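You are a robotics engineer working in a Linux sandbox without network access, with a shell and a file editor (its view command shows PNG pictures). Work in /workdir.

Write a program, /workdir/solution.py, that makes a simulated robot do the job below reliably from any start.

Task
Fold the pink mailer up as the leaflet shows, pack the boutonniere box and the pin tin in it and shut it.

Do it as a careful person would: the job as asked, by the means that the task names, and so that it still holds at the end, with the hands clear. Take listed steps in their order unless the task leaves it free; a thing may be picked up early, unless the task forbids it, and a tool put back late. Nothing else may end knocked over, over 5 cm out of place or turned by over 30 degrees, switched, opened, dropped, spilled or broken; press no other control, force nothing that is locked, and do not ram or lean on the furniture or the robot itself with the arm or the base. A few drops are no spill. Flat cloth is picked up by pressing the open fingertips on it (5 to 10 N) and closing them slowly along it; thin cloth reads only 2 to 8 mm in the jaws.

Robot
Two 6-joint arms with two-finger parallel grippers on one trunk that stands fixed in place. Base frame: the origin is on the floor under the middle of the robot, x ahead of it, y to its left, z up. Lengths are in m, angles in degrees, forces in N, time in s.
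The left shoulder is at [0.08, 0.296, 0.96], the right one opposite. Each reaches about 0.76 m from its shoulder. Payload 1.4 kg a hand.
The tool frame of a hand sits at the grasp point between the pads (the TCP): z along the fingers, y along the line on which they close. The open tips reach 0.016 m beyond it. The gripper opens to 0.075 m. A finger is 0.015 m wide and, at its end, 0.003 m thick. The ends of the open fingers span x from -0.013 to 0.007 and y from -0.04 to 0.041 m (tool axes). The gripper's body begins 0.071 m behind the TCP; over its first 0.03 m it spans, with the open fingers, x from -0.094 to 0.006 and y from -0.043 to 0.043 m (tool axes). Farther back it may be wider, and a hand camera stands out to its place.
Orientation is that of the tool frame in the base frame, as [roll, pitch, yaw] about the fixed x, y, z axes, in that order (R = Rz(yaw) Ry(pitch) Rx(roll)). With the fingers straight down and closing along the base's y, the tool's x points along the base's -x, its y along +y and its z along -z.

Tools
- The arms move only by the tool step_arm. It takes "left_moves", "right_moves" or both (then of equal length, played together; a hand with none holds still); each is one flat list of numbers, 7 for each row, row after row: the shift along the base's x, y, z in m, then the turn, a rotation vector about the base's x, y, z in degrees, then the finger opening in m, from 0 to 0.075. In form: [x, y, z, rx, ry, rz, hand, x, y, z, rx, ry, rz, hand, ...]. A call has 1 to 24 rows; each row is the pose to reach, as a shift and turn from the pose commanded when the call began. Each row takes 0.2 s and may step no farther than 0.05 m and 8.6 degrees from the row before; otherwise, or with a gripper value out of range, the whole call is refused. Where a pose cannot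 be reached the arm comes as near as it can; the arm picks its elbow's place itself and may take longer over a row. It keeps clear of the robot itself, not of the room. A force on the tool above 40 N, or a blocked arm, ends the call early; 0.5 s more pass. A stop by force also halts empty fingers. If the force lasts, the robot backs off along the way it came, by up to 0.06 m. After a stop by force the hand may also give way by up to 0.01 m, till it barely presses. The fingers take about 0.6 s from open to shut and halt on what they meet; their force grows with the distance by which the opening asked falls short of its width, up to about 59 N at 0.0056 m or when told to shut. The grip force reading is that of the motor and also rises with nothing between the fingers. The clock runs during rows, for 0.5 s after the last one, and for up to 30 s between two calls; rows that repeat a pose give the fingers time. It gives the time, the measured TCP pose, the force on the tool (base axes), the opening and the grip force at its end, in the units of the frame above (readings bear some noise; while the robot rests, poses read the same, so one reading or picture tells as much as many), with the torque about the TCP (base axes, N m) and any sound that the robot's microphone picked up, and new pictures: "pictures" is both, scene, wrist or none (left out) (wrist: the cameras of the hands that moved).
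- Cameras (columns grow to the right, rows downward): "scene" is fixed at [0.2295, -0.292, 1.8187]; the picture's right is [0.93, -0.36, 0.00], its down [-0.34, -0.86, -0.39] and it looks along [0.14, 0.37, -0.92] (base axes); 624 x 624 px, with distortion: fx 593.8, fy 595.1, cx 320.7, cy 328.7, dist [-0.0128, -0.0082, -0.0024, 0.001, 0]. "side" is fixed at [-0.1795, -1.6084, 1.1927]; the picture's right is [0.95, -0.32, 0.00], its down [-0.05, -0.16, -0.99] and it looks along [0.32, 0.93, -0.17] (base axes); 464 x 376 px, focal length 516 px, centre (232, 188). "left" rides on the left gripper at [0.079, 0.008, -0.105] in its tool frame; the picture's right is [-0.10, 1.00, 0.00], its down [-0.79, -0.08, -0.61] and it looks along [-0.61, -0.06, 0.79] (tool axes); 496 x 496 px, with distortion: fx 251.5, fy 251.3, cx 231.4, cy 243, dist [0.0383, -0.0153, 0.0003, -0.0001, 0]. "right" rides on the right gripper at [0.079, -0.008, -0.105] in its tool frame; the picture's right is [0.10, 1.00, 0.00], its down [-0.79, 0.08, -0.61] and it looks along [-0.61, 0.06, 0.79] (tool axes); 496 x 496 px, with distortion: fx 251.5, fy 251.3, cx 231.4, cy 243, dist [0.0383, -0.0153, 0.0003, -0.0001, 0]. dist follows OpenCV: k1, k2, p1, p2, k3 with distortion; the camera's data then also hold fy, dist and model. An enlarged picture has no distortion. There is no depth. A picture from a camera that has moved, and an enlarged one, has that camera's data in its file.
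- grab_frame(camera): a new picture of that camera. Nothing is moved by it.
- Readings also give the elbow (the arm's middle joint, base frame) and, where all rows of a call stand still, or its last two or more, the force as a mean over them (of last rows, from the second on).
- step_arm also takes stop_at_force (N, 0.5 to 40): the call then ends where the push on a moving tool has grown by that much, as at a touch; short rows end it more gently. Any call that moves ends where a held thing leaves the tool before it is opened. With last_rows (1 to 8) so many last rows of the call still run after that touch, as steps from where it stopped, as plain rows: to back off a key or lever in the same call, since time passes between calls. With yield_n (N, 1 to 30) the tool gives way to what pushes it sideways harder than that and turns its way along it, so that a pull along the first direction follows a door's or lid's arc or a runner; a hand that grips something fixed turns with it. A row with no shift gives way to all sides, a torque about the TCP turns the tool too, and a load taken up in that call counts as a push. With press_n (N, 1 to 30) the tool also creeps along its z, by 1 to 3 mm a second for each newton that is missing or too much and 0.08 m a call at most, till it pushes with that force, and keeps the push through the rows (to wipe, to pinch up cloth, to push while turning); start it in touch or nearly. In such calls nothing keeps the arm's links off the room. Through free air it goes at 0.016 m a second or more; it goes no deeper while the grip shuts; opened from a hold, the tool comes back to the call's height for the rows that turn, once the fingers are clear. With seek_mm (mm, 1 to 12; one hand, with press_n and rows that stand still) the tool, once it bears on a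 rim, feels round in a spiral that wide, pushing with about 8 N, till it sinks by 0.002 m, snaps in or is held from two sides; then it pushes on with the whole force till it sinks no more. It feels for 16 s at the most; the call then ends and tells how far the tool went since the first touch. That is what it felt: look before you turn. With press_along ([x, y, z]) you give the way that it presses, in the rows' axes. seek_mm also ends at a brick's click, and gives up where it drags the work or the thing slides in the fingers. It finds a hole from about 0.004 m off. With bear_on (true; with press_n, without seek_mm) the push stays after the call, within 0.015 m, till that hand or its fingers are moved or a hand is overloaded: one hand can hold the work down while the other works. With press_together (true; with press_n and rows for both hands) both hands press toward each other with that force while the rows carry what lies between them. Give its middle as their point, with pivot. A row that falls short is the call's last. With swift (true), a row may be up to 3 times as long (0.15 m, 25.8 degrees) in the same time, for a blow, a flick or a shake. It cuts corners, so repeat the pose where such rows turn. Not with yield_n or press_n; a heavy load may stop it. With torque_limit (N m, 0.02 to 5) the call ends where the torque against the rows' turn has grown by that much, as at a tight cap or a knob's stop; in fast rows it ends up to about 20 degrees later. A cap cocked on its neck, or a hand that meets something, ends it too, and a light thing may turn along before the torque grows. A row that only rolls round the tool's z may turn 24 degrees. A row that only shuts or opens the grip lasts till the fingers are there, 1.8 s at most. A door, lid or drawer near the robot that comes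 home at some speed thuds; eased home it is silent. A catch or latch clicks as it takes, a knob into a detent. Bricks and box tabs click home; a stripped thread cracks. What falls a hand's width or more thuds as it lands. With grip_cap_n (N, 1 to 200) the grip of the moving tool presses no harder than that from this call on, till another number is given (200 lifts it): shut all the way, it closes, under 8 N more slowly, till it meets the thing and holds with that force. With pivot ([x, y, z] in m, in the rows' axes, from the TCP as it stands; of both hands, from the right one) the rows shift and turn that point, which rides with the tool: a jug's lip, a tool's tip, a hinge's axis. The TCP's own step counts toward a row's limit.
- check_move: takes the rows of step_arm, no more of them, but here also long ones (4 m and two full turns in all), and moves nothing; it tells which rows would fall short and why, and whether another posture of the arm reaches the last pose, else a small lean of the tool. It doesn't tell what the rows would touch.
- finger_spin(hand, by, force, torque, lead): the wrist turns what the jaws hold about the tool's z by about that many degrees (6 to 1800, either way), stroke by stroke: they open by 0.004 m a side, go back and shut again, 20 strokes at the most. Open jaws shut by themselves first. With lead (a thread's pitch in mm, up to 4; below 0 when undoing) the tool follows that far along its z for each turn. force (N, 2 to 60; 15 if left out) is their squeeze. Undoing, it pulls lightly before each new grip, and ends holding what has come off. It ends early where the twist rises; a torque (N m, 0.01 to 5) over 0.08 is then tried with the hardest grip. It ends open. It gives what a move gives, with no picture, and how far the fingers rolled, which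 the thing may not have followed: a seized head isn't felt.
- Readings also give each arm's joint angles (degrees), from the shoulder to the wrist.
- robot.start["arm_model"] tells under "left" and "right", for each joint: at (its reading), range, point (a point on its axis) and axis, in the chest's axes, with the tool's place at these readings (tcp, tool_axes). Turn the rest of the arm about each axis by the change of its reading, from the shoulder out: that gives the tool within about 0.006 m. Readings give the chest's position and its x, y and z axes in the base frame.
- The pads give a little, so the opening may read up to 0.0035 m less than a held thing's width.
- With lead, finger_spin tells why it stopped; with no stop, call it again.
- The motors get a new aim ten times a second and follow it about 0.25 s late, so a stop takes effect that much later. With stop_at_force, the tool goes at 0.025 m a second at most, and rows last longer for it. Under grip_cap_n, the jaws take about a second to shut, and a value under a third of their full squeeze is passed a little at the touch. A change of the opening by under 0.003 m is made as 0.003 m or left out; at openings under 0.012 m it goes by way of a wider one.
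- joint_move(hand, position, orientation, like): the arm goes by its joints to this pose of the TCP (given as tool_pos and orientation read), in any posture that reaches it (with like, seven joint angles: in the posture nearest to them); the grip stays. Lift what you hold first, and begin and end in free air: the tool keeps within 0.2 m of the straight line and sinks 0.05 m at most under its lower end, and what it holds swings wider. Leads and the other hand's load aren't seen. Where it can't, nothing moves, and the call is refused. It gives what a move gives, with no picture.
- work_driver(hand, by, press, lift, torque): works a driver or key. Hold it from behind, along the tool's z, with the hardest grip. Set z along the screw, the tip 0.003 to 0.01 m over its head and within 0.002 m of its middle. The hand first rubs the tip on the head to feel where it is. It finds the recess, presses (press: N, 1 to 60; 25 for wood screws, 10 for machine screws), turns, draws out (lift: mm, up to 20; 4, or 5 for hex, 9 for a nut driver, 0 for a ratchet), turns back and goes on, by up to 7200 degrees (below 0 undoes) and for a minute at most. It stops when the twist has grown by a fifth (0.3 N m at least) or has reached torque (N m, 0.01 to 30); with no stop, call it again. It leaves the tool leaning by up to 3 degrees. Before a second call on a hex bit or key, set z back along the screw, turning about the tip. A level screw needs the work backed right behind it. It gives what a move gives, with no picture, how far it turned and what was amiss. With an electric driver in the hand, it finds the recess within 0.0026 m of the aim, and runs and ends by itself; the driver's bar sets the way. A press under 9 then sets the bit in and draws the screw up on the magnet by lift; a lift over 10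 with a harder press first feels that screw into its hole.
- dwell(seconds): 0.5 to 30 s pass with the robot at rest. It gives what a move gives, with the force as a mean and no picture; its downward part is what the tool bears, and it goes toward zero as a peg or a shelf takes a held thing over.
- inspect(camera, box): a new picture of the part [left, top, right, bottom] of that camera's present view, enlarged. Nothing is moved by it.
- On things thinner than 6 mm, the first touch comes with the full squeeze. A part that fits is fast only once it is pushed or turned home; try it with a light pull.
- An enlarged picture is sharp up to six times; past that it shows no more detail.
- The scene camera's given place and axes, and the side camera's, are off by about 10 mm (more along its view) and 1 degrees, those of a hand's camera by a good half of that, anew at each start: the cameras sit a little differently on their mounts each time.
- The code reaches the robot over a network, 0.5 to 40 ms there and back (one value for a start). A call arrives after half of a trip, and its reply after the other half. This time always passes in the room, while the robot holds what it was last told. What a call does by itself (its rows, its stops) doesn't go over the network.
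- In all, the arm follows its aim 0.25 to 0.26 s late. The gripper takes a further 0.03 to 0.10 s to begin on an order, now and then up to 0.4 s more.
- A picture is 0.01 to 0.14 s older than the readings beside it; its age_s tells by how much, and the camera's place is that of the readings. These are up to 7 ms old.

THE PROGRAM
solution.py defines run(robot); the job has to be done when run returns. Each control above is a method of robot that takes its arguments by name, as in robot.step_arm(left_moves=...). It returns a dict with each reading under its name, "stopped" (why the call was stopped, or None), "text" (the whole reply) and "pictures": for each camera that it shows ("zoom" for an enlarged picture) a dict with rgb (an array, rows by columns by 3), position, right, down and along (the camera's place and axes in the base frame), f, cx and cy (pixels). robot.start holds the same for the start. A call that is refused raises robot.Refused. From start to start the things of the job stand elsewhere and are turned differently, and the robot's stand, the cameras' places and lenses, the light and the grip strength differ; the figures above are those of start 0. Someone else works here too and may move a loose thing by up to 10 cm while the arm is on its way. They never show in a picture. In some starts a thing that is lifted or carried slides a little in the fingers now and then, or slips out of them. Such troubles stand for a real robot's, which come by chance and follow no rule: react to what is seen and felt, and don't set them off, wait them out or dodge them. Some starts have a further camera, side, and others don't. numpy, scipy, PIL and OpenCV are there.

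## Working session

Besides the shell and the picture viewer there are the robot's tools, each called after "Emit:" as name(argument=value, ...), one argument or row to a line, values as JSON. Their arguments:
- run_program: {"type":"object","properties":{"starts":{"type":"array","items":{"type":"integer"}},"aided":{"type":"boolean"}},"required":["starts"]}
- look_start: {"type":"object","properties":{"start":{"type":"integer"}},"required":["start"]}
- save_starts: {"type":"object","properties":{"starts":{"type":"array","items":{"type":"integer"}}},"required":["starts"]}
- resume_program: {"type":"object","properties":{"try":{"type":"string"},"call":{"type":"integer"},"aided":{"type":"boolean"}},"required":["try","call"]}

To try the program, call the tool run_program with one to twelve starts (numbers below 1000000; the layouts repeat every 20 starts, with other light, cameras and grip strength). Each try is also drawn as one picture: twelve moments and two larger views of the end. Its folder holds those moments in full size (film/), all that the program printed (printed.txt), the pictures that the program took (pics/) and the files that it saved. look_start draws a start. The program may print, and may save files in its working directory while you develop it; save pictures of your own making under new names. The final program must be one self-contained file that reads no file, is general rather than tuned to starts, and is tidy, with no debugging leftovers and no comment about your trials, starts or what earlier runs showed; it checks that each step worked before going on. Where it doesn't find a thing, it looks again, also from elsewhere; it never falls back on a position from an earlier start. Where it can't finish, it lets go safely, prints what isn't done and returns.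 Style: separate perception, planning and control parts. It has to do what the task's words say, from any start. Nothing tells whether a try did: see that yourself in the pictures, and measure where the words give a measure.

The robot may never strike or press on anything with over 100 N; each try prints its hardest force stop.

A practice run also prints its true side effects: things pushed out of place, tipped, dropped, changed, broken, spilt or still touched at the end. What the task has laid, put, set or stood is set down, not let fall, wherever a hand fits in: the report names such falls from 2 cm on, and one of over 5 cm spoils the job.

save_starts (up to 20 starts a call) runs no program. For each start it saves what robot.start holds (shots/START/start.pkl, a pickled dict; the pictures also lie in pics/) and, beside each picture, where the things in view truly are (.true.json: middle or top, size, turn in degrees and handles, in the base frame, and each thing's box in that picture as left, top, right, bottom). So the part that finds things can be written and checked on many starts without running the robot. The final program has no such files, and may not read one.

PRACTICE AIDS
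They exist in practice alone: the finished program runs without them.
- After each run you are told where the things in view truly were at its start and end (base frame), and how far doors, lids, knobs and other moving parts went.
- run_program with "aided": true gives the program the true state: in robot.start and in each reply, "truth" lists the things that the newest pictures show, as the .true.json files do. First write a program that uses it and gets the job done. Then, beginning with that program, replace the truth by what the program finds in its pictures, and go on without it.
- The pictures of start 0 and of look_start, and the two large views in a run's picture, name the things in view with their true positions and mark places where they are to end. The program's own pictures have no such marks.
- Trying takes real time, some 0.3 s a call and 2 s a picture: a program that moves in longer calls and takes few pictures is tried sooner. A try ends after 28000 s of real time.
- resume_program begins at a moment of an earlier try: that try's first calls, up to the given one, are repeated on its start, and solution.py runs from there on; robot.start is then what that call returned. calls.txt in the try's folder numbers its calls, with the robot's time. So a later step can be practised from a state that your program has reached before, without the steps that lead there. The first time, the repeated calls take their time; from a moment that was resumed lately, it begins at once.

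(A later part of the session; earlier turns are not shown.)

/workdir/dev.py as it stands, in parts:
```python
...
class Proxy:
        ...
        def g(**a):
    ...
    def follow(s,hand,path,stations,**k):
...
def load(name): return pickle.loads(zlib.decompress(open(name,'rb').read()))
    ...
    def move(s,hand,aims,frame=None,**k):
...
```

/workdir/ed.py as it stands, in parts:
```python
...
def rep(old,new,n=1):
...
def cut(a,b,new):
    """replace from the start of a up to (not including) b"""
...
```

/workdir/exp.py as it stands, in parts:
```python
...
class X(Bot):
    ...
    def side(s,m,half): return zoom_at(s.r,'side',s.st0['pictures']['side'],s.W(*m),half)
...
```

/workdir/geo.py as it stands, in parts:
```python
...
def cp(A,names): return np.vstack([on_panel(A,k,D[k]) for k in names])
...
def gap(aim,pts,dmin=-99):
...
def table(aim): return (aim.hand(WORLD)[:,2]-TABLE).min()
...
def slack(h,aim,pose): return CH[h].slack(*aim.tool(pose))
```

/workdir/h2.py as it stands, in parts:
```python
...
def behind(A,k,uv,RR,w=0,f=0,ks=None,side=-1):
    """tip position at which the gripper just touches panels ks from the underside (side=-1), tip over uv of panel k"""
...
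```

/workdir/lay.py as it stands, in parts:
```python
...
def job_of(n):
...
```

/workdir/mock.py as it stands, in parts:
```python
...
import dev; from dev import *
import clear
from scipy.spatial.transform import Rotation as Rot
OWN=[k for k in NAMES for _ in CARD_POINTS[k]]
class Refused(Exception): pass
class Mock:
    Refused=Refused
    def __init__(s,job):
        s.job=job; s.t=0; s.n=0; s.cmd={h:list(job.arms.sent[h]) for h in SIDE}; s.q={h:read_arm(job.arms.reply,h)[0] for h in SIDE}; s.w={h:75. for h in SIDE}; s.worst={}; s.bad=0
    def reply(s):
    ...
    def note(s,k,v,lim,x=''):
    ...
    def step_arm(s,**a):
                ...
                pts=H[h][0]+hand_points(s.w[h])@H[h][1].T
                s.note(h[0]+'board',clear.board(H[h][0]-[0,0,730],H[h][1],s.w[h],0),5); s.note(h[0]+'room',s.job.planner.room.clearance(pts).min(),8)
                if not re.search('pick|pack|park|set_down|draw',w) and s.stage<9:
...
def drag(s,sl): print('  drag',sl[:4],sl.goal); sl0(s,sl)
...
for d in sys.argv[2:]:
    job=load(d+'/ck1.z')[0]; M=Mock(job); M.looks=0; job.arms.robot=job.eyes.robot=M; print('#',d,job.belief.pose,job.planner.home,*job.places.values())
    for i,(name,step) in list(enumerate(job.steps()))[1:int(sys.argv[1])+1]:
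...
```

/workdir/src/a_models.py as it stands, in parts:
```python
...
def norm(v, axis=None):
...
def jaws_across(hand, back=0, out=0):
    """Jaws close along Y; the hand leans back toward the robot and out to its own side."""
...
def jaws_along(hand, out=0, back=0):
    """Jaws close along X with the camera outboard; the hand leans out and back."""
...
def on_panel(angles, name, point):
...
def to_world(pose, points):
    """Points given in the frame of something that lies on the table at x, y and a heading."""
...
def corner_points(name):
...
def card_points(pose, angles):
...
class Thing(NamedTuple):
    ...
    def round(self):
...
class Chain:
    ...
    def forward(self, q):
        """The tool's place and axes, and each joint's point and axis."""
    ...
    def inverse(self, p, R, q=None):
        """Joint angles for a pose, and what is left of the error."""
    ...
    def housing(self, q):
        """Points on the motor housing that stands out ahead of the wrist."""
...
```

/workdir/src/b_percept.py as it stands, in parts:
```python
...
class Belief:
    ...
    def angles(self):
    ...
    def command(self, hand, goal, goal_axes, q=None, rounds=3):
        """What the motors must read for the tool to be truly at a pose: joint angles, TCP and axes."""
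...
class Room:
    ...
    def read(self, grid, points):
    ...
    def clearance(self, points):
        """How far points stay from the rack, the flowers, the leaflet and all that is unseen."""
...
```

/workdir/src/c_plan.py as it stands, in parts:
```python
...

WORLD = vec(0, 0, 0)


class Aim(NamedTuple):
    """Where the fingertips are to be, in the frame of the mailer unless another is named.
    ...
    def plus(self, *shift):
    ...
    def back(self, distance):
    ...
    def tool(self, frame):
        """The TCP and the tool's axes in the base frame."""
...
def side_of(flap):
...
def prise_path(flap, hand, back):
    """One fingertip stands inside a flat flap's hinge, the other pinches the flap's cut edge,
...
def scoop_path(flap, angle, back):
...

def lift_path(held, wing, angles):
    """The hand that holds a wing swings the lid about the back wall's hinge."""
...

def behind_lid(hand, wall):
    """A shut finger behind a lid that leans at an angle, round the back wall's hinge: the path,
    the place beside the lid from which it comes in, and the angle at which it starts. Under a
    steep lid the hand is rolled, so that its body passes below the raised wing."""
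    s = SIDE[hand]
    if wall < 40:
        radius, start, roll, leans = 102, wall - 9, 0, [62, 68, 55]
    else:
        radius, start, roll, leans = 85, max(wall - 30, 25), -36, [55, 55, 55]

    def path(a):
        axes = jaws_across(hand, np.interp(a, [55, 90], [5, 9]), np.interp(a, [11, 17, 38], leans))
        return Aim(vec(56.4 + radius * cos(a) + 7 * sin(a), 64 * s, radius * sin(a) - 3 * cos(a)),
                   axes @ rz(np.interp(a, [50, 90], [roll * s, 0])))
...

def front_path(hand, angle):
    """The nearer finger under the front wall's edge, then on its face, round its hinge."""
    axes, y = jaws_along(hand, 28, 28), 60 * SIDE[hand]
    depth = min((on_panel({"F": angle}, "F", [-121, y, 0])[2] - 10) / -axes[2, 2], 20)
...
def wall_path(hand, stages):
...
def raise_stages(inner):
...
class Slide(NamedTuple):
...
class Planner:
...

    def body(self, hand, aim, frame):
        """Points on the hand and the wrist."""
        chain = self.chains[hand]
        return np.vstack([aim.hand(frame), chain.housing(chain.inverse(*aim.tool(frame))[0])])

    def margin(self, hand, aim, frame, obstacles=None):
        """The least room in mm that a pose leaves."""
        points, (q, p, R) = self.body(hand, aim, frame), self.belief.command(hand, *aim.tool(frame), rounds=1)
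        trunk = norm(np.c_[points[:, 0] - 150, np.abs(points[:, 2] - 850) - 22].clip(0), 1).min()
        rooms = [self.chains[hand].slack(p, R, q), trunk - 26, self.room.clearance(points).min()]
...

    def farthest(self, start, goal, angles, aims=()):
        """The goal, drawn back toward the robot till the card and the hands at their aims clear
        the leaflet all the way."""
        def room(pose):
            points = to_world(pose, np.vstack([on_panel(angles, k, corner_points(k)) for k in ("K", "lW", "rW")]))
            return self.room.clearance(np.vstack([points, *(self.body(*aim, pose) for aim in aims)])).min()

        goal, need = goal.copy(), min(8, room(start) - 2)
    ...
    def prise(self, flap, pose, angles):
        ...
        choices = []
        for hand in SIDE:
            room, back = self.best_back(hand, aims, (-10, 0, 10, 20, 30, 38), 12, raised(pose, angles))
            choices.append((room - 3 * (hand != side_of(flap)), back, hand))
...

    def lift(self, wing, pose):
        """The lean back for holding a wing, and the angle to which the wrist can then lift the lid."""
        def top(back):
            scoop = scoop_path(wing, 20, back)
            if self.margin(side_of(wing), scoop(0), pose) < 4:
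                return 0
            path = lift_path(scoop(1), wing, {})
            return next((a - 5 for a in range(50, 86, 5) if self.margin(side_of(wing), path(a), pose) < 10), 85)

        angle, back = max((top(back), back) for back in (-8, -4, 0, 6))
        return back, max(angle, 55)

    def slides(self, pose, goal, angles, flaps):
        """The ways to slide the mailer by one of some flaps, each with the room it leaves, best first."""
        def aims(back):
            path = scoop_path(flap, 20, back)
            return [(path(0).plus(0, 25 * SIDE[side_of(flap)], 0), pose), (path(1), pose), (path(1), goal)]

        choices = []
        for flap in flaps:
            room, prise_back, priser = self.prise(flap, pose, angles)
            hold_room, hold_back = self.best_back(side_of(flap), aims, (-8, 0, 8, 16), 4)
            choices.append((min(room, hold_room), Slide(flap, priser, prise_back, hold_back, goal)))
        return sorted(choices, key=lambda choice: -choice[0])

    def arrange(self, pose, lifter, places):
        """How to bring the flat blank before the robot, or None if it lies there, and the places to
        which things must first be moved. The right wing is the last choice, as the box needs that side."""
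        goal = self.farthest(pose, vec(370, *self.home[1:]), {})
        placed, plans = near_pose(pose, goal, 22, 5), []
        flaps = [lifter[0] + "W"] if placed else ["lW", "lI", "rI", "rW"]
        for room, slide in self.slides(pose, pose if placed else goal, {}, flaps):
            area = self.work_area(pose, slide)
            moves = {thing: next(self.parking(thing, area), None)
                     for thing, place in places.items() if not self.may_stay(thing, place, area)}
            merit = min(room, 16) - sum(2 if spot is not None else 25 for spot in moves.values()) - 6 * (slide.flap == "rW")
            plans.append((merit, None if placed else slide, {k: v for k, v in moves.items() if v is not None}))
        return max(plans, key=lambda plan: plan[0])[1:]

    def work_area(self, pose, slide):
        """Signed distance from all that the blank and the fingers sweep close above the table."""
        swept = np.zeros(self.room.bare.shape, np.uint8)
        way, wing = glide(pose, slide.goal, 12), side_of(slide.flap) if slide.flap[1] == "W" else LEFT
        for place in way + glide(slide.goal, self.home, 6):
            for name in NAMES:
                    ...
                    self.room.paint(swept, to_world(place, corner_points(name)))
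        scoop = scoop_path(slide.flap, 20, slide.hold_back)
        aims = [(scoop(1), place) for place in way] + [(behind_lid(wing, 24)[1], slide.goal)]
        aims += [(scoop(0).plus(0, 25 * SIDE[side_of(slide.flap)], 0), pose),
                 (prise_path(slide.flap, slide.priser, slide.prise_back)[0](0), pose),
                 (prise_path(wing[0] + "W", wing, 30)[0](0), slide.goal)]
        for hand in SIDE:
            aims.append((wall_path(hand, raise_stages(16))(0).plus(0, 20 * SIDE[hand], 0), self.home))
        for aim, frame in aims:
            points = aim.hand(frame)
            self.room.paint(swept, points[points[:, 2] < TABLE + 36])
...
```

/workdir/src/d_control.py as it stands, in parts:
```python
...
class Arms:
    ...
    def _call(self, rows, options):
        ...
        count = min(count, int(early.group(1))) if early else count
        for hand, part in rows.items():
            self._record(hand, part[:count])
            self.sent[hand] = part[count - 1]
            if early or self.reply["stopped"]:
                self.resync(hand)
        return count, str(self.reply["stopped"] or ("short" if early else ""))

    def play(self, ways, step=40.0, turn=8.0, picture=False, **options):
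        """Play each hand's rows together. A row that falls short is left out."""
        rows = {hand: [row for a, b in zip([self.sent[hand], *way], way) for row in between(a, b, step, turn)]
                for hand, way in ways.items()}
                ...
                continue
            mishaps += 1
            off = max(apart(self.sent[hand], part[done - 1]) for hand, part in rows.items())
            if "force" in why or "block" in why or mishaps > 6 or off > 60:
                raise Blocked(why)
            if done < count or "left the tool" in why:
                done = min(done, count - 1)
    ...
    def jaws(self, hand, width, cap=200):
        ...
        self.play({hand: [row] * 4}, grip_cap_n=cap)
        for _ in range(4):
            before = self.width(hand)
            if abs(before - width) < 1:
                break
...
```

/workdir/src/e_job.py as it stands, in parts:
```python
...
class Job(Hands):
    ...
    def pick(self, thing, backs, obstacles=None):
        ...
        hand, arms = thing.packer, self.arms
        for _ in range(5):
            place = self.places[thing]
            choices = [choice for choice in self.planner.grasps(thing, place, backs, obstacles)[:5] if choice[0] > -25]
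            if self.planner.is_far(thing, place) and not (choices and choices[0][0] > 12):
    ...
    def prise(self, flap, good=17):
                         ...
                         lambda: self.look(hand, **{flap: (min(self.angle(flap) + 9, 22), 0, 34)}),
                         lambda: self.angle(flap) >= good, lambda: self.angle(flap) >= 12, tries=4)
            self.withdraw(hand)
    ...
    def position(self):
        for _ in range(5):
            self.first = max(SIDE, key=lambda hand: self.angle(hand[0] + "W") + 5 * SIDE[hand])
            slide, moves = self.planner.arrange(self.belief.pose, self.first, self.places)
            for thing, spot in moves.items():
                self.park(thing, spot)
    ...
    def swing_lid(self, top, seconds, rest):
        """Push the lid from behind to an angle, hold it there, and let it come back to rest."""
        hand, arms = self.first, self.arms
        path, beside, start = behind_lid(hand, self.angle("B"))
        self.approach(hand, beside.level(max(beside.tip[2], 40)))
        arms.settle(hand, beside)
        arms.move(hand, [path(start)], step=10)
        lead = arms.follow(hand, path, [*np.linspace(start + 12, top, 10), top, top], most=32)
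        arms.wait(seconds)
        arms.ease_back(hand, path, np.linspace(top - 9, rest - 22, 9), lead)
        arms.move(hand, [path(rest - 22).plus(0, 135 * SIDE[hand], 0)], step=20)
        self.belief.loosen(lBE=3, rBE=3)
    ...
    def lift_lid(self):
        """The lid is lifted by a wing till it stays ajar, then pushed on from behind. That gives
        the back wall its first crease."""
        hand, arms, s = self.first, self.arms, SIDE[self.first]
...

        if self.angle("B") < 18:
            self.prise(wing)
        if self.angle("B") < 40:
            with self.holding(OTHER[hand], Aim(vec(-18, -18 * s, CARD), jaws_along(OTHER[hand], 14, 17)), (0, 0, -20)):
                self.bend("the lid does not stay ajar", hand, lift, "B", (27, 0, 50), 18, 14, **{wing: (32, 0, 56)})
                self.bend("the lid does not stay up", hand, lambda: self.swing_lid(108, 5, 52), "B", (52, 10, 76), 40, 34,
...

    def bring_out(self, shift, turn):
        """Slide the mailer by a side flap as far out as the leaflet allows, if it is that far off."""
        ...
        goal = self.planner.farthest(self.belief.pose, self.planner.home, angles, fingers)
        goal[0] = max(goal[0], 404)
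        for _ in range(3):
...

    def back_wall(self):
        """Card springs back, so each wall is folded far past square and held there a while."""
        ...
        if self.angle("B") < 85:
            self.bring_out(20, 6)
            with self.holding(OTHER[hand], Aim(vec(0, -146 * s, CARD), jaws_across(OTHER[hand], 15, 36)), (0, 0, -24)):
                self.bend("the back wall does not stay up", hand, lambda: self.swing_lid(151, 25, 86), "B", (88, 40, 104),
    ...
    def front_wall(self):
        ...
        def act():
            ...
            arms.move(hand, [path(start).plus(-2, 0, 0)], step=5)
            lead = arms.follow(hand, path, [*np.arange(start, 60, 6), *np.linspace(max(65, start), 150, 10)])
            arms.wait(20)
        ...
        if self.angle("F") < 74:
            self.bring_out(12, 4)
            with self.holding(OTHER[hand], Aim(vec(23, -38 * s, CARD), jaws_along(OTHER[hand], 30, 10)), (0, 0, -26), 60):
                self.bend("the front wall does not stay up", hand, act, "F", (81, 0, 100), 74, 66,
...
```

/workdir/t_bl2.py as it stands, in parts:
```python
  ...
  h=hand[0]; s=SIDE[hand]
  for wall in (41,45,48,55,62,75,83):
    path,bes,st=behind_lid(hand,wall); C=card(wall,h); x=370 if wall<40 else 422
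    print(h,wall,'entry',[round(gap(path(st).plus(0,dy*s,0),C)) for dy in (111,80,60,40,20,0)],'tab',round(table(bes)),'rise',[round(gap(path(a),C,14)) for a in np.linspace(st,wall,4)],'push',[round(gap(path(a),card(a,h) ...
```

```bash
cd /workdir && cat > p3.py <<'E'
from ed import *
# G
rep('''        for hand, part in rows.items():
            self._record(hand, part[:count])
            self.sent[hand] = part[count - 1]
            if early or self.reply["stopped"]:
                self.resync(hand)
        return count, str(self.reply["stopped"] or ("short" if early else ""))
''','''        for hand, part in rows.items():
            self._record(hand, part[:count])
            self.sent[hand] = part[count - 1]
        for hand in SIDE if self.reply["stopped"] else rows if early else ():
            self.resync(hand)
        return count, str(self.reply["stopped"] or ("short" if early else ""))
''')
rep('''        """Play each hand's rows together. A row that falls short is left out."""
''','''        """Play each hand's rows together. A row that falls short is left out. A stop also takes
        the push off a hand that holds still, so that is put back."""
        still = {hand: self.sent[hand] for hand in SIDE if hand not in ways}
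''')
rep('''            mishaps += 1
            off = max(apart(self.sent[hand], part[done - 1]) for hand, part in rows.items())
''','''            mishaps += 1
            for hand, row in still.items() if self.reply["stopped"] else ():
                self._call({hand: between(self.sent[hand], row, 15, 5)}, {})
            off = max(apart(self.sent[hand], part[done - 1]) for hand, part in rows.items())
''')
rep('''        for _ in range(4):
            try:
                if reason and self.planner:''','''        for _ in range(5):
            try:
                if reason and self.planner:''')
# A, B, E
cut('    def lift(self, wing, pose):','    def work_area','''    def lift(self, wing, pose):
        """The lean back for holding a wing, and the angle to which the wrist can then lift the lid."""
        def merit(back):
            scoop = scoop_path(wing, 20, back)
            path = lift_path(scoop(1), wing, {})
            room = min(self.margin(hand, aim, pose) for aim in (scoop(0), scoop_entry(wing, 20, back)))
            top = next((a - 5 for a in range(50, 86, 5) if self.margin(hand, path(a), pose) < 6), 85)
            return top + 5 * min(room - 6, 0), back, max(top, 55)

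        hand = side_of(wing)
        return max(map(merit, (-8, -4, 0, 4, 8)))[1:]

    def slides(self, pose, goal, angles, flaps):
        """The ways to slide the mailer by one of some flaps, each with the room it leaves, best first."""
        def aims(back):
            path = scoop_path(flap, 20, back)
            return [(scoop_entry(flap, 20, back), pose), (path(0), pose), (path(1), pose), (path(1), goal)]

        choices = []
        for flap in flaps:
            room, prise_back, priser = self.prise(flap, pose, angles)
            hold_room, hold_back = self.best_back(side_of(flap), aims, (-8, 0, 8, 16), 4)
            room = min(room, hold_room) if angles.get(flap, 0) < RAISED else hold_room
            choices.append((room, Slide(flap, priser, prise_back, hold_back, goal)))
        return sorted(choices, key=lambda choice: -choice[0])

    def lid_room(self, hand, pose):
        """The room that a hand has behind the lid, where the blank lies flat and further out."""
        swings = (behind_lid(hand, 24), pose), (behind_lid(hand, 58), vec(NEAREST_FOLDING, *self.home[1:]))
        return min(self.margin(hand, aim, frame) for (path, beside, start), frame in swings
                   for aim in (beside, path(start)))

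    def arrange(self, pose, angles, places):
        """The hand that is to lift the lid, how to bring the flat blank before the robot (None if it
        lies there), and the places to which things must first be moved. Only the lifter's wing
        may be bent up. The right hand is the second choice, as the box needs that side."""
        goal = self.farthest(pose, vec(370, *self.home[1:]), {})
        placed, plans = near_pose(pose, goal, 22, 5), []
        goal = pose if placed else goal
        for lifter in [hand for hand in SIDE if angles[hand[0] + "W"] > RAISED] or SIDE:
            lid_room = self.lid_room(lifter, goal)
            for room, slide in self.slides(pose, goal, angles, [lifter[0] + "W", *(() if placed else ("lI", "rI"))]):
                area = self.work_area(pose, slide, lifter)
                spots = {thing: next(self.parking(thing, area), None)
                         for thing, place in places.items() if not self.may_stay(thing, place, area)}
                moves = {thing: spot for thing, spot in spots.items() if spot is not None}
                merit = min(room, lid_room + 4, 14) - 25 * len(spots) + 23 * len(moves) + 2 * SIDE[lifter]
                plans.append((merit, lifter, None if placed else slide, moves))
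        return max(plans, key=lambda plan: plan[0])[1:]

''')
rep('''    def work_area(self, pose, slide):''','''    def work_area(self, pose, slide, lifter):''')
rep('''        way, wing = glide(pose, slide.goal, 12), side_of(slide.flap) if slide.flap[1] == "W" else LEFT
''','''        way = glide(pose, slide.goal, 12)
''')
cut('''        aims = [(scoop(1), place) for place in way] + [(behind_lid''','''        for hand in SIDE:
            aims.append((wall_path''','''        aims = [(scoop(1), place) for place in way]
        aims += [(scoop_entry(slide.flap, 20, slide.hold_back).plus(0, 0, -25), pose),
                 (prise_path(slide.flap, slide.priser, slide.prise_back)[0](0), pose),
                 (prise_path(lifter[0] + "W", lifter, 30)[0](0), slide.goal),
                 (prise_path(OTHER[lifter][0] + "I", OTHER[lifter], 12)[0](0), slide.goal),
                 (behind_lid(lifter, 24)[1], slide.goal), (behind_lid(lifter, 58)[1], self.home)]
''')
rep('''def lift_path(held, wing, angles):''','''def scoop_entry(flap, angle, back):
    return scoop_path(flap, angle, back)(0).plus(0, 28 * SIDE[side_of(flap)], 25)


def lift_path(held, wing, angles):''')
rep('''WORLD = vec(0, 0, 0)
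''','''WORLD = vec(0, 0, 0)
RAISED = 12.0  # the least angle of a flap under which a finger fits
NEAREST_FOLDING = 404.0  # the least distance of the mailer at which the hands fit before it
''')
rep('''            self.first = max(SIDE, key=lambda hand: self.angle(hand[0] + "W") + 5 * SIDE[hand])
            slide, moves = self.planner.arrange(self.belief.pose, self.first, self.places)
''','''            self.first, slide, moves = self.planner.arrange(self.belief.pose, self.belief.angles, self.places)
''')
rep('lambda: self.angle(flap) >= 12, tries=4)','lambda: self.angle(flap) >= RAISED, tries=4)')
rep('''        if self.angle("B") < 18:
            self.prise(wing)
''','''        if self.angle("B") < 18:
            if max(self.angle("lI"), self.angle("rI")) < RAISED:
                self.prise(OTHER[hand][0] + "I")
            self.prise(wing)
''')
rep('''        """The lid is lifted by a wing till it stays ajar, then pushed on from behind. That gives
        the back wall its first crease."""''','''        """The lid is lifted by a wing till it stays ajar, then pushed on from behind. That gives
        the back wall its first crease. A side flap is raised beforehand, as a handle for later."""''')
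cut('''        goal[0] = max(goal[0], 404)''','''    def back_wall''','''        goal[0] = max(goal[0], NEAREST_FOLDING)
        for _ in range(3):
            if not self.lies_at(goal, shift, turn):
                flaps = [flap for flap in ("lI", "rI") if self.angle(flap) >= RAISED] or ("lI", "rI")
                slide = self.planner.slides(self.belief.pose, goal, self.belief.angles, flaps)[0][1]
                self.prise(slide.flap, RAISED)
                self.drag(slide)

    def loosen_walls(self):
        self.bring_out(10, 3)
        for flap in ("lI", "rI", "F"):
            self.prise(flap)

''')
# F
rep('Aim(vec(23, -38 * s, CARD), jaws_along(OTHER[hand], 30, 10)), (0, 0, -26), 60)','Aim(vec(24, -60 * s, CARD), jaws_along(OTHER[hand], 40, 16)), (0, 0, -26), 60)')
rep('axes, y = jaws_along(hand, 28, 28), 60 * SIDE[hand]','axes, y = jaws_along(hand, 28, 28), 52 * SIDE[hand]')
rep('*np.linspace(max(65, start), 150, 10)])','*np.linspace(max(65, start), 148, 10)])')
E
python3 p3.py && python3 - <<'E'
import re
s=open('/workdir/mock.py').read()
s=s.replace("job=load(d+'/ck1.z')[0]; M=Mock(job)","job=lay.job_of(int(d)); M=Mock(job)").replace("import clear\n","import clear, lay\n")
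s=s.replace("s.note(h[0]+'room',s.job.planner.room.clearance(pts).min(),8)","s.note(h[0]+'room',s.job.planner.room.clearance(pts).min(),8); s.note(h[0]+'blockroom',s.job.planner.room.clearance(b.chains[h].housing(s.q[h])).min(),8)\n                if n>0: P=card_points(b.pose,b.angles); g=blockgap(b.chains[h],s.q[h],P); s.note(h[0]+'blockcard',g.min(),3,OWN[g.argmin()])")
s=s.replace("class Refused(Exception): pass","""class Refused(Exception): pass
def blockgap(ch,q,pts):
    P,A=ch.forward(q)[2:]; a=A[4]*np.sign((P[4]-P[5])@A[4]); M=np.array([a,A[3],np.cross(a,A[3])]); d=np.abs((pts-P[4])@M.T-[23,0,0])-[33,29,31]
    return norm(d.clip(0),1)+d.max(1).clip(None,0)""")
open('/workdir/mock.py','w').write(s)
E
nproc; mkdir -p mk; time (seq 0 19 | xargs -P 8 -I{} sh -c 'OMP_NUM_THREADS=1 python3 mock.py 5 {} > mk/{}.txt 2>&1'); for n in $(seq 0 19); do cat mk/$n.txt | sed -E 's/ +/ /g; s/np.float64//g' | cut -c1-220; done
```

```text
2
# 0 [391.1 155.6 -24.4] [425. -10. 0.] [ 567. -149. 23.5] [281.5 381.5 0. ]
 drag ('rW', 'left', 30, 8) [370. -10. 0.]
 right [370. -10. 0.] [ 636. -187. 0.] [281.5 381.5 0. ] cpu48
 1 position>drag rbou:(2, (187, -113, 20), '')
 2 lift_lid>lift>scoop rbou:(0, (187, -129, 20), '')
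 2 lift_lid>swing_lid rbou:(0, (155, -101, 29), '')
 drag ('lI', 'left', 30, -8) [425. -10. 0.]
 4 back_wall>swing_lid>approach rIK:(-9, (134, -176, 79), '') rjt:(0, (133, -177, 95), 'j2=2')
 4 back_wall>swing_lid rbou:(-8, (136, -110, 33), '')
 t 404 calls 207 pics 49
# 1 [409.3 29.7 37.6] [425. -10. 0.] [ 644.5 -191. 79.5] [505. 418.5 0. ]
 draw boutonniere box
 drag ('lW', 'left', 38, 16) [370. -10. 0.]
 left [370. -10. 0.] [ 552. -235. 0.] [505. 418.5 0. ] cpu53
 drag ('rI', 'right', 30, 8) [425. -10. 0.]
 5 front_wall>holding>pressing rblockcard:(1, (-20, -95, -28), 'rW')
 t 422 calls 211 pics 50
# 2 [301.5 36.4 -6.1] [425. -10. 0.] [ 465. -176.5 -47.5] [446.5 321. 0. ]
 drag ('lI', 'left', 0, 0) [315. -10. 0.]
 right [315. -10. 0.] [ 648. -187. 0.] [540. 215. 0.] cpu53
 2 lift_lid>lift>scoop rbou:(-1, (187, -138, 20), '')
 2 lift_lid>lift rjt:(0, (195, -154, 66), 'j3=88')
 2 lift_lid>lift>withdraw rjt:(0, (196, -155, 96), 'j3=88')
 drag ('lI', 'left', 10, 0) [425. -10. 0.]
 4 back_wall>swing_lid>approach rjt:(0, (137, -176, 61), 'j2=2') rIK:(-18, (140, -179, 107), '')
 4 back_wall>swing_lid rbou:(-8, (136, -110, 33), '')
 t 424 calls 220 pics 49
# 3 [355.2 -18.4 -4.5] [425. -10. 0.] [ 468.5 -237.5 -47.5] [483. 356.5 0. ]
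 left [355.2 -18.4 -4.5] [ 552. -247. 0.] [483. 356.5 0. ] cpu15
 drag ('rI', 'right', 20, 0) [425. -10. 0.]
 5 front_wall>holding>pressing rblockcard:(1, (-20, -95, -28), 'rW')
 t 384 calls 197 pics 44
# 4 [300.1 81.5 -3.6] [425. -10. 0.] [ 395.5 -152.5 61.5] [573. 260.5 0. ]
 drag ('lW', 'left', 20, 8) [360. -10. 0.]
 left [360. -10. 0.] [ 552. -235. 0.] [552. 335. 0.] cpu52
 drag ('rI', 'right', 10, 8) [425. -10. 0.]
 4 back_wall>swing_lid>approach lblockroom:(-4, (136, 175, 40), '')
 4 back_wall>swing_lid lblockroom:(-4, (136, 156, 33), '')
 5 front_wall>holding>pressing rblockcard:(0, (-18, -94, -28), 'rW')
 t 425 calls 220 pics 49
# 5 [308.6 100.8 -3.6] [425. -9. 0.] [ 505. -109. -40.] [290.5 400. 0. ]
 drag ('rW', 'left', 20, 8) [320. -9. 0.]
 right [320. -9. 0.] [ 648. -198. 30.] [290.5 400. 0. ] cpu43
 2 lift_lid>lift>scoop rbou:(3, (187, -129, 20), '')
 drag ('lI', 'left', 10, 8) [425. -9. 0.]
 4 back_wall>swing_lid>approach rjt:(0, (135, -175, 107), 'j2=2') rIK:(-11, (135, -175, 116), '')
 4 back_wall>swing_lid rbou:(-10, (136, -94, 33), '')
 t 403 calls 207 pics 49
# 6 [432.6 142.3 34. ] [425. -10. 0.] [ 511.5 -127.5 -9. ] [468. 457. 0.]
 drag ('lW', 'left', 30, 0) [325. -10. 0.]
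 drag ('lW', 'left', 30, 8) [370. -10. 0.]
 left [370. -10. 0.] [ 552. -235. 0.] [576. 383. 0.] cpu85
 1 position>drag>scoop lroom:(-3, (187, 138, 20), '')
 drag ('rI', 'right', 30, 8) [425. -10. 0.]
 5 front_wall>holding>pressing rblockcard:(-1, (-20, -94, -28), 'rW')
 t 449 calls 230 pics 54
# 7 [304.4 97.4 -24.7] [425. 31. 0.] [ 376. -141. 47.] [533.5 378.5 0. ]
 drag ('lI', 'left', 10, 8) [330. 31. 0.]
 left [330. 31. 0.] [ 552. -182. 0.] [533.5 378.5 0. ] cpu45
 drag ('lI', 'left', 20, 0) [425. 31. 0.]
 4 back_wall>swing_lid>approach ljt:(0, (133, 176, 87), 'j2=2') lIK:(-28, (133, 176, 94), '')
 t 399 calls 207 pics 49
# 8 [295.9 -72.1 -1.8] [425. -10. 0.] [ 451. -287.5 -89.5] [496.5 311. 0. ]
 drag ('rW', 'right', 10, 8) [300. -10. 0.]
 right [300. -10. 0.] [ 660. -331. 0.] [540. 239. 0.] cpu48
 drag ('lI', 'left', 10, -8) [425. -10. 0.]
 3 drag>scoop>approach lroom:(4, (0, 225, 44), '')
 3 bring_out>drag>scoop lroom:(4, (0, 225, 20), '')
 3 loosen_walls>bring_out>drag lpin:(4, (0, 194, 19), '') lroom:(4, (0, 229, 22), '')
 4 back_wall>swing_lid>approach rIK:(-15, (141, -181, 116), '') rjt:(0, (137, -177, 54), 'j2=2') rbou:(6, (136, -175, 40), '')
 4 back_wall>swing_lid rbou:(3, (136, -175, 33), '') rroom:(-4, (136, -64, 33), '')
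 t 425 calls 220 pics 49
# 9 [298.6 94.4 -4.4] [425. -10. 0.] [ 428. -176.5 14. ] [280.5 373.5 0. ]
 drag ('lW', 'left', 10, 8) [360. -10. 0.]
 left [360. -10. 0.] [ 552. -235. 0.] [280.5 373.5 0. ] cpu38
 drag ('rI', 'right', 20, 8) [425. -10. 0.]
 4 back_wall>swing_lid>approach lIK:(-13, (135, 178, 84), '') ljt:(0, (135, 176, 62), 'j2=2')
 t 404 calls 207 pics 49
# 10 [327.7 56.4 -26. ] [425. -10. 0.] [ 252. -267.5 -86. ] [505.5 297.5 0. ]
 drag ('rW', 'right', 38, 8) [370. -10. 0.]
 right [370. -10. 0.] [ 252. -267.5 -86. ] [552. 227. 0.] cpu49
 drag ('lI', 'left', 30, -8) [425. -10. 0.]
 3 drag>scoop>approach lroom:(4, (0, 225, 44), '')
 3 bring_out>drag>scoop lroom:(4, (0, 225, 20), '')
 3 loosen_walls>bring_out>drag lpin:(4, (0, 194, 19), '') lroom:(-8, (0, 229, 22), '')
 3 bring_out>drag>withdraw lroom:(-12, (0, 229, 60), '')
 5 front_wall>holding>pressing lblockcard:(2, (-12, 92, -26), 'lW')
 t 405 calls 207 pics 49
# 11 [300.7 17.6 -14.6] [425. -10. 0.] [ 449. -263. -62.] [537. 268.5 0. ]
 drag ('lW', 'left', 30, 16) [360. -10. 0.]
 left [360. -10. 0.] [ 552. -247. 0.] [648. 215. 0.] cpu69
 drag ('rI', 'right', 20, 8) [425. -10. 0.]
 4 back_wall>swing_lid lpin:(0, (136, 129, 33), '')
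 t 446 calls 233 pics 49
# 12 [420.1 144.1 -25.5] [425. -10. 0.] [ 510. -147. 10.] [456.5 408. 0. ]
 drag ('rI', 'left', 10, -8) [370. -10. 0.]
 left [370. -10. 0.] [ 552. -235. 0.] [660. 227. 0.] cpu79
 1 position>park>pick lroom:(-4, (-81, 254, 7), '')
 1 position>park lroom:(-4, (-81, 254, 29), '')
 drag ('rI', 'right', 30, 8) [425. -10. 0.]
 4 back_wall>swing_lid>approach lIK:(-27, (137, 183, 118), '') ljt:(0, (135, 178, 63), 'j2=2')
 4 back_wall>swing_lid lpin:(4, (136, 138, 33), '')
 t 430 calls 221 pics 49
# 13 [395.7 -69.5 27.4] [425. -10. 0.] [ 494.5 -329.5 12.5] [584.5 399.5 0. ]
 drag ('lW', 'right', 38, 8) [370. -10. 0.]
 left [370. -10. 0.] [ 588. -271. 30.] [584.5 399.5 0. ] cpu46
 drag ('rI', 'right', 30, -8) [425. -10. 0.]
 5 front_wall>holding>pressing rblockcard:(-2, (-13, -91, -25), 'rW')
 t 402 calls 207 pics 49
# 14 [447.4 184.3 -1.6] [425. 23. 0.] [ 587.5 -102.5 -6. ] [628. 398.5 0. ]
 drag ('rI', 'left', 10, 8) [370. 23. 0.]
 left [370. 23. 0.] [ 552. -190. 0.] [628. 398.5 0. ] cpu56
 drag ('rI', 'right', 30, 8) [425. 23. 0.]
 4 back_wall>swing_lid>approach ljt:(0, (136, 177, 55), 'j2=2') lIK:(-18, (142, 183, 119), '')
 t 405 calls 207 pics 49
# 15 [261.9 7.1 11.9] [425. -10. 0.] [ 509. -208.5 -54. ] [416. 287. 0.]
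 drag ('rW', 'right', 20, 8) [310. -10. 0.]
 right [310. -10. 0.] [ 648. -187. 0.] [552. 227. 0.] cpu51
 2 lift_lid>lift>scoop rbou:(2, (187, -115, 20), '')
 2 lift_lid>lift rbou:(4, (187, -102, 23), '')
 drag ('lI', 'left', 10, -8) [425. -10. 0.]
 3 loosen_walls>bring_out>drag lpin:(4, (0, 194, 19), '')
 4 back_wall>swing_lid rbou:(-8, (136, -110, 33), '')
 5 front_wall>holding>pressing lblockcard:(1, (-12, 93, -26), 'lW')
 t 427 calls 220 pics 49
# 16 [324.4 29.9 8.6] [425. -10. 0.] [ 476. -271.5 32.5] [464.5 324.5 0. ]
 drag ('rI', 'right', 10, 0) [330. -10. 0.]
 left [330. -10. 0.] [ 552. -247. 0.] [552. 335. 0.] cpu56
 drag ('rI', 'right', 20, 0) [405. -10. 0.]
 4 back_wall>swing_lid lblockroom:(4, (136, 110, 33), '')
 drag ('rI', 'right', 38, 8) [425. -10. 0.]
 t 446 calls 230 pics 54
# 17 [239.4 9.6 12. ] [425. -10. 0.] [ 453. -163.5 -42. ] [466.5 314. 0. ]
 drag ('rW', 'right', 20, 8) [290. -10. 0.]
 right [290. -10. 0.] [ 660. -259. -30.] [540. 227. 0.] cpu45
 2 lift_lid>holding>approach lboard:(4, (-25, 24, 28), '')
 2 lift_lid>holding>pressing lboard:(0, (-41, 40, -9), '')
 drag ('lI', 'left', 0, -8) [425. -10. 0.]
 3 loosen_walls>bring_out>drag lpin:(4, (0, 194, 19), '')
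 4 back_wall>swing_lid>approach rIK:(-12, (135, -179, 81), '') rjt:(0, (135, -180, 98), 'j3=88') rbou:(5, (136, -175, 40), '')
 4 back_wall>swing_lid rbou:(-10, (136, -147, 33), '') rroom:(-24, (134, -64, 38), '')
 t 427 calls 220 pics 49
# 18 [276.2 26. -10.7] [425. -10. 0.] [ 484. -191.5 64. ] [252. 355.5 0. ]
 drag ('lW', 'left', 20, 8) [300. -10. 0.]
 left [300. -10. 0.] [ 552. -247. 0.] [252. 355.5 0. ] cpu33
 drag ('rI', 'right', 10, -8) [425. -10. 0.]
 3 loosen_walls>bring_out>drag rbou:(-2, (0, -205, 21), '')
 4 back_wall>swing_lid>approach lIK:(-21, (138, 181, 117), '') ljt:(0, (136, 177, 62), 'j2=2')
 4 back_wall>swing_lid lroom:(-16, (136, 64, 33), '') lblockroom:(-12, (136, 73, 33), '')
 t 403 calls 207 pics 49
# 19 [391. 120. -32.5] [425. -10. 0.] [ 558.5 -194.5 -55.5] [376.5 326. 0. ]
 drag ('rW', 'left', 30, 8) [370. -10. 0.]
 right [370. -10. 0.] [ 660. -175. 30.] [376.5 326. 0. ] cpu37
 2 lift_lid>swing_lid rbou:(1, (156, -74, 29), '')
 drag ('lI', 'left', 30, 8) [425. -10. 0.]
 4 back_wall>swing_lid>approach rIK:(-12, (139, -178, 77), '') rjt:(0, (137, -176, 54), 'j2=2')
 4 back_wall>swing_lid rbou:(-10, (136, -94, 33), '')
 t 426 calls 220 pics 49
real	4m21.561s
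user	8m7.984s
sys	0m4.052s
```

```bash
cd /workdir && cat > t_bl.py <<'E'
from geo import *
def aim(a,r,y,back,out,roll): return Aim(vec(56.4+r*cos(a)+7*sin(a),y,r*sin(a)-3*cos(a)),jaws_across(LEFT,back,out)@rz(roll))
def card(B,Ws): return np.vstack([cp({'B':B,'lW':w},['lW'])[::2] for w in Ws]+[cp({'B':B,'lI':27},['L','B','lBE','lI'])[::2]])
res=[]; Cs=[card(59,(25,34)),card(54,(25,34))]
for a,r,y,back,out,roll in itertools.product((20,26,32),(75,85),(66,),(4,10,16,22),(48,55,62,70),(0,-12,-24)):
    A=aim(a,r,y,back,out,roll); t=table(A)
    if t<6: continue
    g=[min(gap(A.plus(0,dy,0),C) for dy in (70,50,30,15,0)) for C in Cs]
    if g[0]<3: continue
    s=min(slack(LEFT,A.plus(0,105,dz),vec(425,-10,0)) for dz in (0,60))
    H=A.plus(0,105,0).hand(WORLD)-[0,0,TABLE]; low=H[H[:,2]<32]
    q=CH[LEFT].inverse(*A.plus(0,60,0).tool(vec(425,-10,0)))[0]; B=CH[LEFT].housing(q); far=(B[:,0]-.52*(B[:,2]-TABLE)).max()
    res.append((round(min(g[1]+3,t,s-8),1),'a',a,'r',r,'back',back,'out',out,'roll',roll,'gap',np.round(g),'tab',round(t),'slack',round(s),'lowx',round(low[:,0].max()) if len(low) else 0,'block',round(far),'handx',round((H[:,0]+425-.52*H[:,2]).max())))
for r_ in sorted(res,key=lambda r:-r[0])[:30]: print(*r_)
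E
time python3 t_bl.py
```

```text
16.5 a 20 r 85 back 10 out 62 roll -12 gap [24. 14.] tab 16 slack 35 lowx 215 block 615 handx 627
15.5 a 20 r 85 back 10 out 55 roll -24 gap [22. 13.] tab 16 slack 38 lowx 205 block 609 handx 620
13.1 a 26 r 85 back 10 out 70 roll 0 gap [18. 10.] tab 22 slack 37 lowx 215 block 610 handx 625
12.9 a 20 r 85 back 10 out 70 roll 0 gap [10. 10.] tab 13 slack 35 lowx 219 block 617 handx 632
12.5 a 32 r 85 back 10 out 70 roll -12 gap [19.  9.] tab 17 slack 37 lowx 209 block 606 handx 618
12.1 a 20 r 75 back 10 out 62 roll -12 gap [18.  9.] tab 13 slack 44 lowx 206 block 608 handx 619
11.7 a 26 r 85 back 16 out 70 roll -12 gap [19. 10.] tab 12 slack 41 lowx 204 block 578 handx 616
11.2 a 20 r 85 back 16 out 70 roll 0 gap [8. 8.] tab 13 slack 42 lowx 207 block 581 handx 621
11.2 a 32 r 85 back 10 out 62 roll -24 gap [19.  8.] tab 17 slack 44 lowx 199 block 602 handx 610
10.7 a 20 r 85 back 10 out 62 roll 0 gap [17.  8.] tab 24 slack 36 lowx 184 block 611 handx 625
10.6 a 26 r 85 back 10 out 62 roll -12 gap [18.  8.] tab 25 slack 39 lowx 204 block 608 handx 620
10.6 a 26 r 85 back 16 out 62 roll -24 gap [14.  8.] tab 12 slack 56 lowx 195 block 578 handx 609
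10.4 a 20 r 75 back 10 out 55 roll -24 gap [16.  7.] tab 12 slack 47 lowx 196 block 602 handx 612
9.7 a 26 r 75 back 4 out 55 roll -24 gap [21. 10.] tab 16 slack 18 lowx 200 block 624 handx 615
9.6 a 20 r 75 back 10 out 70 roll 0 gap [7. 7.] tab 10 slack 37 lowx 212 block 610 handx 625
9.5 a 26 r 85 back 10 out 62 roll -24 gap [22. 15.] tab 10 slack 39 lowx 202 block 610 handx 618
9.5 a 26 r 85 back 10 out 70 roll -12 gap [26. 17.] tab 9 slack 37 lowx 212 block 614 handx 625
9.4 a 20 r 85 back 16 out 62 roll -12 gap [16.  6.] tab 20 slack 56 lowx 207 block 583 handx 617
9.2 a 20 r 75 back 4 out 48 roll -24 gap [19.  7.] tab 20 slack 17 lowx 203 block 621 handx 617
9.1 a 26 r 85 back 10 out 55 roll -24 gap [18.  6.] tab 24 slack 41 lowx 202 block 602 handx 612
9.1 a 32 r 75 back 4 out 62 roll -24 gap [19. 11.] tab 9 slack 17 lowx 197 block 627 handx 613
9.1 a 32 r 75 back 10 out 70 roll -12 gap [16.  6.] tab 12 slack 37 lowx 200 block 601 handx 612
8.9 a 20 r 85 back 10 out 55 roll -12 gap [16.  6.] tab 24 slack 37 lowx 207 block 608 handx 621
8.3 a 20 r 75 back 16 out 70 roll 0 gap [6. 5.] tab 9 slack 42 lowx 200 block 573 handx 613
8.3 a 26 r 75 back 10 out 70 roll 0 gap [14.  5.] tab 17 slack 37 lowx 206 block 603 handx 618
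7.8 a 32 r 75 back 10 out 62 roll -24 gap [12.  5.] tab 12 slack 51 lowx 190 block 596 handx 605
7.6 a 20 r 85 back 16 out 55 roll -24 gap [15.  5.] tab 18 slack 69 lowx 197 block 580 handx 610
7.5 a 32 r 75 back 4 out 62 roll -12 gap [14.  4.] tab 24 slack 16 lowx 201 block 625 handx 615
7.4 a 26 r 75 back 16 out 70 roll -12 gap [14.  5.] tab 7 slack 41 lowx 195 block 571 handx 609
7.1 a 20 r 85 back 10 out 48 roll -24 gap [16.  4.] tab 24 slack 38 lowx 205 block 602 handx 615
real	0m2.294s
user	0m2.159s
sys	0m0.146s
```

```bash
cd /workdir && cat > p4.py <<'E'
from ed import *
cut('def behind_lid(hand, wall):','def front_path','''def behind_lid(hand, wall):
    """A shut finger behind a lid that leans at an angle, round the back wall's hinge: the path,
    the place beside the lid from which it comes in, and the angle at which it starts. That is
    low, so that the hand's body passes under the raised wing."""
    radius, start = 102 if wall < 40 else 85, min(wall - 9, 20) if wall < 70 else wall - 40

    def path(a):
        return Aim(vec(56.4 + radius * cos(a) + 7 * sin(a), 64 * SIDE[hand], radius * sin(a) - 3 * cos(a)),
                   jaws_across(hand, 9, np.interp(a, [11, 17, 45], [62, 66, 55])))
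    return path, path(start).plus(0, 111 * SIDE[hand], 0), start


''')
rep('''NEAREST_FOLDING = 404.0  # the least distance of the mailer at which the hands fit before it
''','''LID_PLACE = 368.0  # how far out the mailer lies while its lid is raised
''')
cut('    def lid_room(self, hand, pose):','    def arrange','''    def lid_room(self, hand, pose):
        """The room that a hand has behind the lid, where the blank lies flat and further out."""
        swings = (behind_lid(hand, 24), pose), (behind_lid(hand, 58), vec(LID_PLACE, *self.home[1:]))
        return min(self.margin(hand, aim, frame) for (path, beside, start), frame in swings
                   for aim in (beside, path(start)))

''')
rep('goal = self.farthest(pose, vec(370, *self.home[1:]), {})','goal = self.farthest(pose, vec(LID_PLACE, *self.home[1:]), {})')
rep('''            return [(scoop_entry(flap, 20, back), pose), (path(0), pose), (path(1), pose), (path(1), goal)]
''','''            return [(aim, place) for aim in (scoop_entry(flap, 20, back), path(1)) for place in (pose, goal)]
''')
cut('''        scoop = scoop_path(slide.flap, 20, slide.hold_back)
        aims = [(scoop(1), place)''','''        for aim, frame in aims:
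            points = aim.hand(frame)''','''        wing, holder = lifter[0] + "W", OTHER[lifter]
        aims = [(scoop_path(slide.flap, 20, slide.hold_back)(1), place) for place in way]
        aims += [(prise_path(slide.flap, slide.priser, slide.prise_back)[0](0), pose),
                 (prise_path(wing, lifter, 30)[0](0), slide.goal),
                 (prise_path(holder[0] + "I", holder, 12)[0](0), slide.goal)]
        for flap, back, place in (slide.flap, slide.hold_back, pose), (wing, 0, slide.goal):
            aims += [(scoop_path(flap, 20, back)(0).plus(0, y * SIDE[side_of(flap)], 0), place) for y in (0, 28)]
        for wall, place in (24, slide.goal), (58, vec(LID_PLACE, *self.home[1:])):
            path, beside, start = behind_lid(lifter, wall)
            aims += [(beside, place), (path(start), place)]
        aims += [(wall_path(hand, raise_stages(16))(0).plus(0, 20 * s, 0), self.home) for hand, s in SIDE.items()]
''')
cut('    def bring_out(self, shift, turn):','''        for _ in range(3):
            if not self.lies_at(goal, shift, turn):
                flaps''','''    def bring_out(self, x, shift, turn):
        """Slide the mailer by a side flap to a distance before the robot, if it is so far off that."""
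        goal = self.planner.farthest(self.belief.pose, vec(x, *self.planner.home[1:]), self.belief.angles)
        goal[0] = max(goal[0], x - 20)
''')
rep('''        self.bring_out(10, 3)
''','''        self.bring_out(LID_PLACE, 22, 6)
''')
rep('''            self.bring_out(20, 6)
''','''            self.bring_out(LID_PLACE, 30, 8)
''')
rep('self.bring_out(12, 4)','self.bring_out(self.planner.home[0], 12, 4)')
rep('''    def farthest(self, start, goal, angles, aims=()):
        """The goal, drawn back toward the robot till the card and the hands at their aims clear
        the leaflet all the way."""
        def room(pose):
            points = to_world(pose, np.vstack([on_panel(angles, k, corner_points(k)) for k in ("K", "lW", "rW")]))
            return self.room.clearance(np.vstack([points, *(self.body(*aim, pose) for aim in aims)])).min()
''','''    def farthest(self, start, goal, angles):
        """The goal, drawn back toward the robot till the card clears the leaflet all the way."""
        def room(pose):
            points = np.vstack([on_panel(angles, k, corner_points(k)) for k in ("K", "lW", "rW")])
            return self.room.clearance(to_world(pose, points)).min()
''')
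rep('''    def body(self, hand, aim, frame):
        """Points on the hand and the wrist."""
        chain = self.chains[hand]
        return np.vstack([aim.hand(frame), chain.housing(chain.inverse(*aim.tool(frame))[0])])

''','')
rep('''        points, (q, p, R) = self.body(hand, aim, frame), self.belief.command(hand, *aim.tool(frame), rounds=1)
''','''        q, p, R = self.belief.command(hand, *aim.tool(frame), rounds=1)
        points = np.vstack([aim.hand(frame), self.chains[hand].housing(q)])
''')
rep('''        lead = arms.follow(hand, path, [*np.linspace(start + 12, top, 10), top, top], most=32)
''','''        first = self.angle("B") - 4
        arms.move(hand, [path(a) for a in np.linspace(start, max(start, first - 8), 4)], step=10)
        lead = arms.follow(hand, path, [*np.linspace(first + 6, top, 10), top, top], most=32)
''')
rep('''        arms.move(hand, [path(start)], step=10)
        first = self.angle("B") - 4
        arms.move(hand, [path(a) for a in np.linspace(start, max(start, first - 8), 4)], step=10)
        lead = arms.follow(hand, path, [*np.linspace(first + 6, top, 10), top, top], most=32)
''','''        arms.move(hand, [path(a) for a in np.linspace(start, max(start, wall - 12), 4)], step=10)
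        lead = arms.follow(hand, path, [*np.linspace(wall, top, 10), top, top], most=32)
''')
rep('''        hand, arms = self.first, self.arms
        path, beside, start = behind_lid(hand, self.angle("B"))
''','''        hand, arms, wall = self.first, self.arms, self.angle("B")
        path, beside, start = behind_lid(hand, wall)
''')
E
python3 p4.py; sed -i 's/(41,45,48,55,62,75,83)/(16,20,25,32,39,41,48,55,62,69,71,75,83)/; s/x=370 if wall<40 else 422/x=368/' t_bl2.py; python3 t_bl2.py
```

```text
l 16 entry [53, 26, 10, 9, -7, -12] tab 7 rise [-12, -13, -13, -13] push [-13, -12, -3, -1, 1] slack [52, 62, 56, 77, 78]
l 20 entry [54, 29, 16, 8, -8, -13] tab 14 rise [-13, -13, -13, -13] push [-13, -12, -3, -1, 1] slack [52, 62, 57, 77, 78]
l 25 entry [54, 32, 19, 11, -4, -12] tab 20 rise [-12, -12, -13, -13] push [-13, -12, -3, -1, 1] slack [45, 56, 60, 77, 78]
l 32 entry [57, 37, 27, 13, -2, -10] tab 27 rise [-10, -13, -12, -13] push [-12, -12, -3, -1, 1] slack [46, 57, 66, 77, 78]
l 39 entry [63, 37, 27, 21, 5, -10] tab 27 rise [-10, -9, -13, -13] push [-13, -12, -3, -1, 1] slack [46, 57, 71, 77, 78]
l 41 entry [53, 33, 21, 23, 8, -9] tab 21 rise [-9, -11, -12, -12] push [-12, -14, -3, -1, 1] slack [46, 57, 73, 77, 80]
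l 48 entry [57, 33, 21, 23, 5, -5] tab 21 rise [-5, -13, -12, -12] push [-13, -14, -3, -1, 1] slack [46, 57, 76, 77, 80]
l 55 entry [61, 33, 21, 23, 14, 7] tab 21 rise [7, -8, -14, -12] push [-13, -14, -3, -1, 1] slack [46, 57, 76, 77, 80]
l 62 entry [61, 33, 21, 23, 27, 20] tab 21 rise [20, 0, -12, -13] push [-13, -14, -3, -1, 1] slack [46, 57, 76, 77, 80]
l 69 entry [61, 33, 21, 23, 31, 35] tab 21 rise [35, 13, -7, -13] push [-8, -14, -3, -1, 1] slack [46, 57, 77, 77, 80]
l 71 entry [64, 49, 42, 39, 32, 25] tab 39 rise [25, 6, -8, -14] push [-6, -14, -3, -1, 1] slack [55, 65, 77, 77, 80]
l 75 entry [65, 54, 50, 42, 35, 21] tab 44 rise [21, 12, -4, -14] push [-3, -14, -3, -1, 1] slack [58, 68, 77, 77, 80]
l 83 entry [65, 55, 52, 50, 32, 14] tab 54 rise [14, 22, 5, -8] push [-2, -14, -3, -1, 1] slack [65, 74, 77, 77, 80]
```

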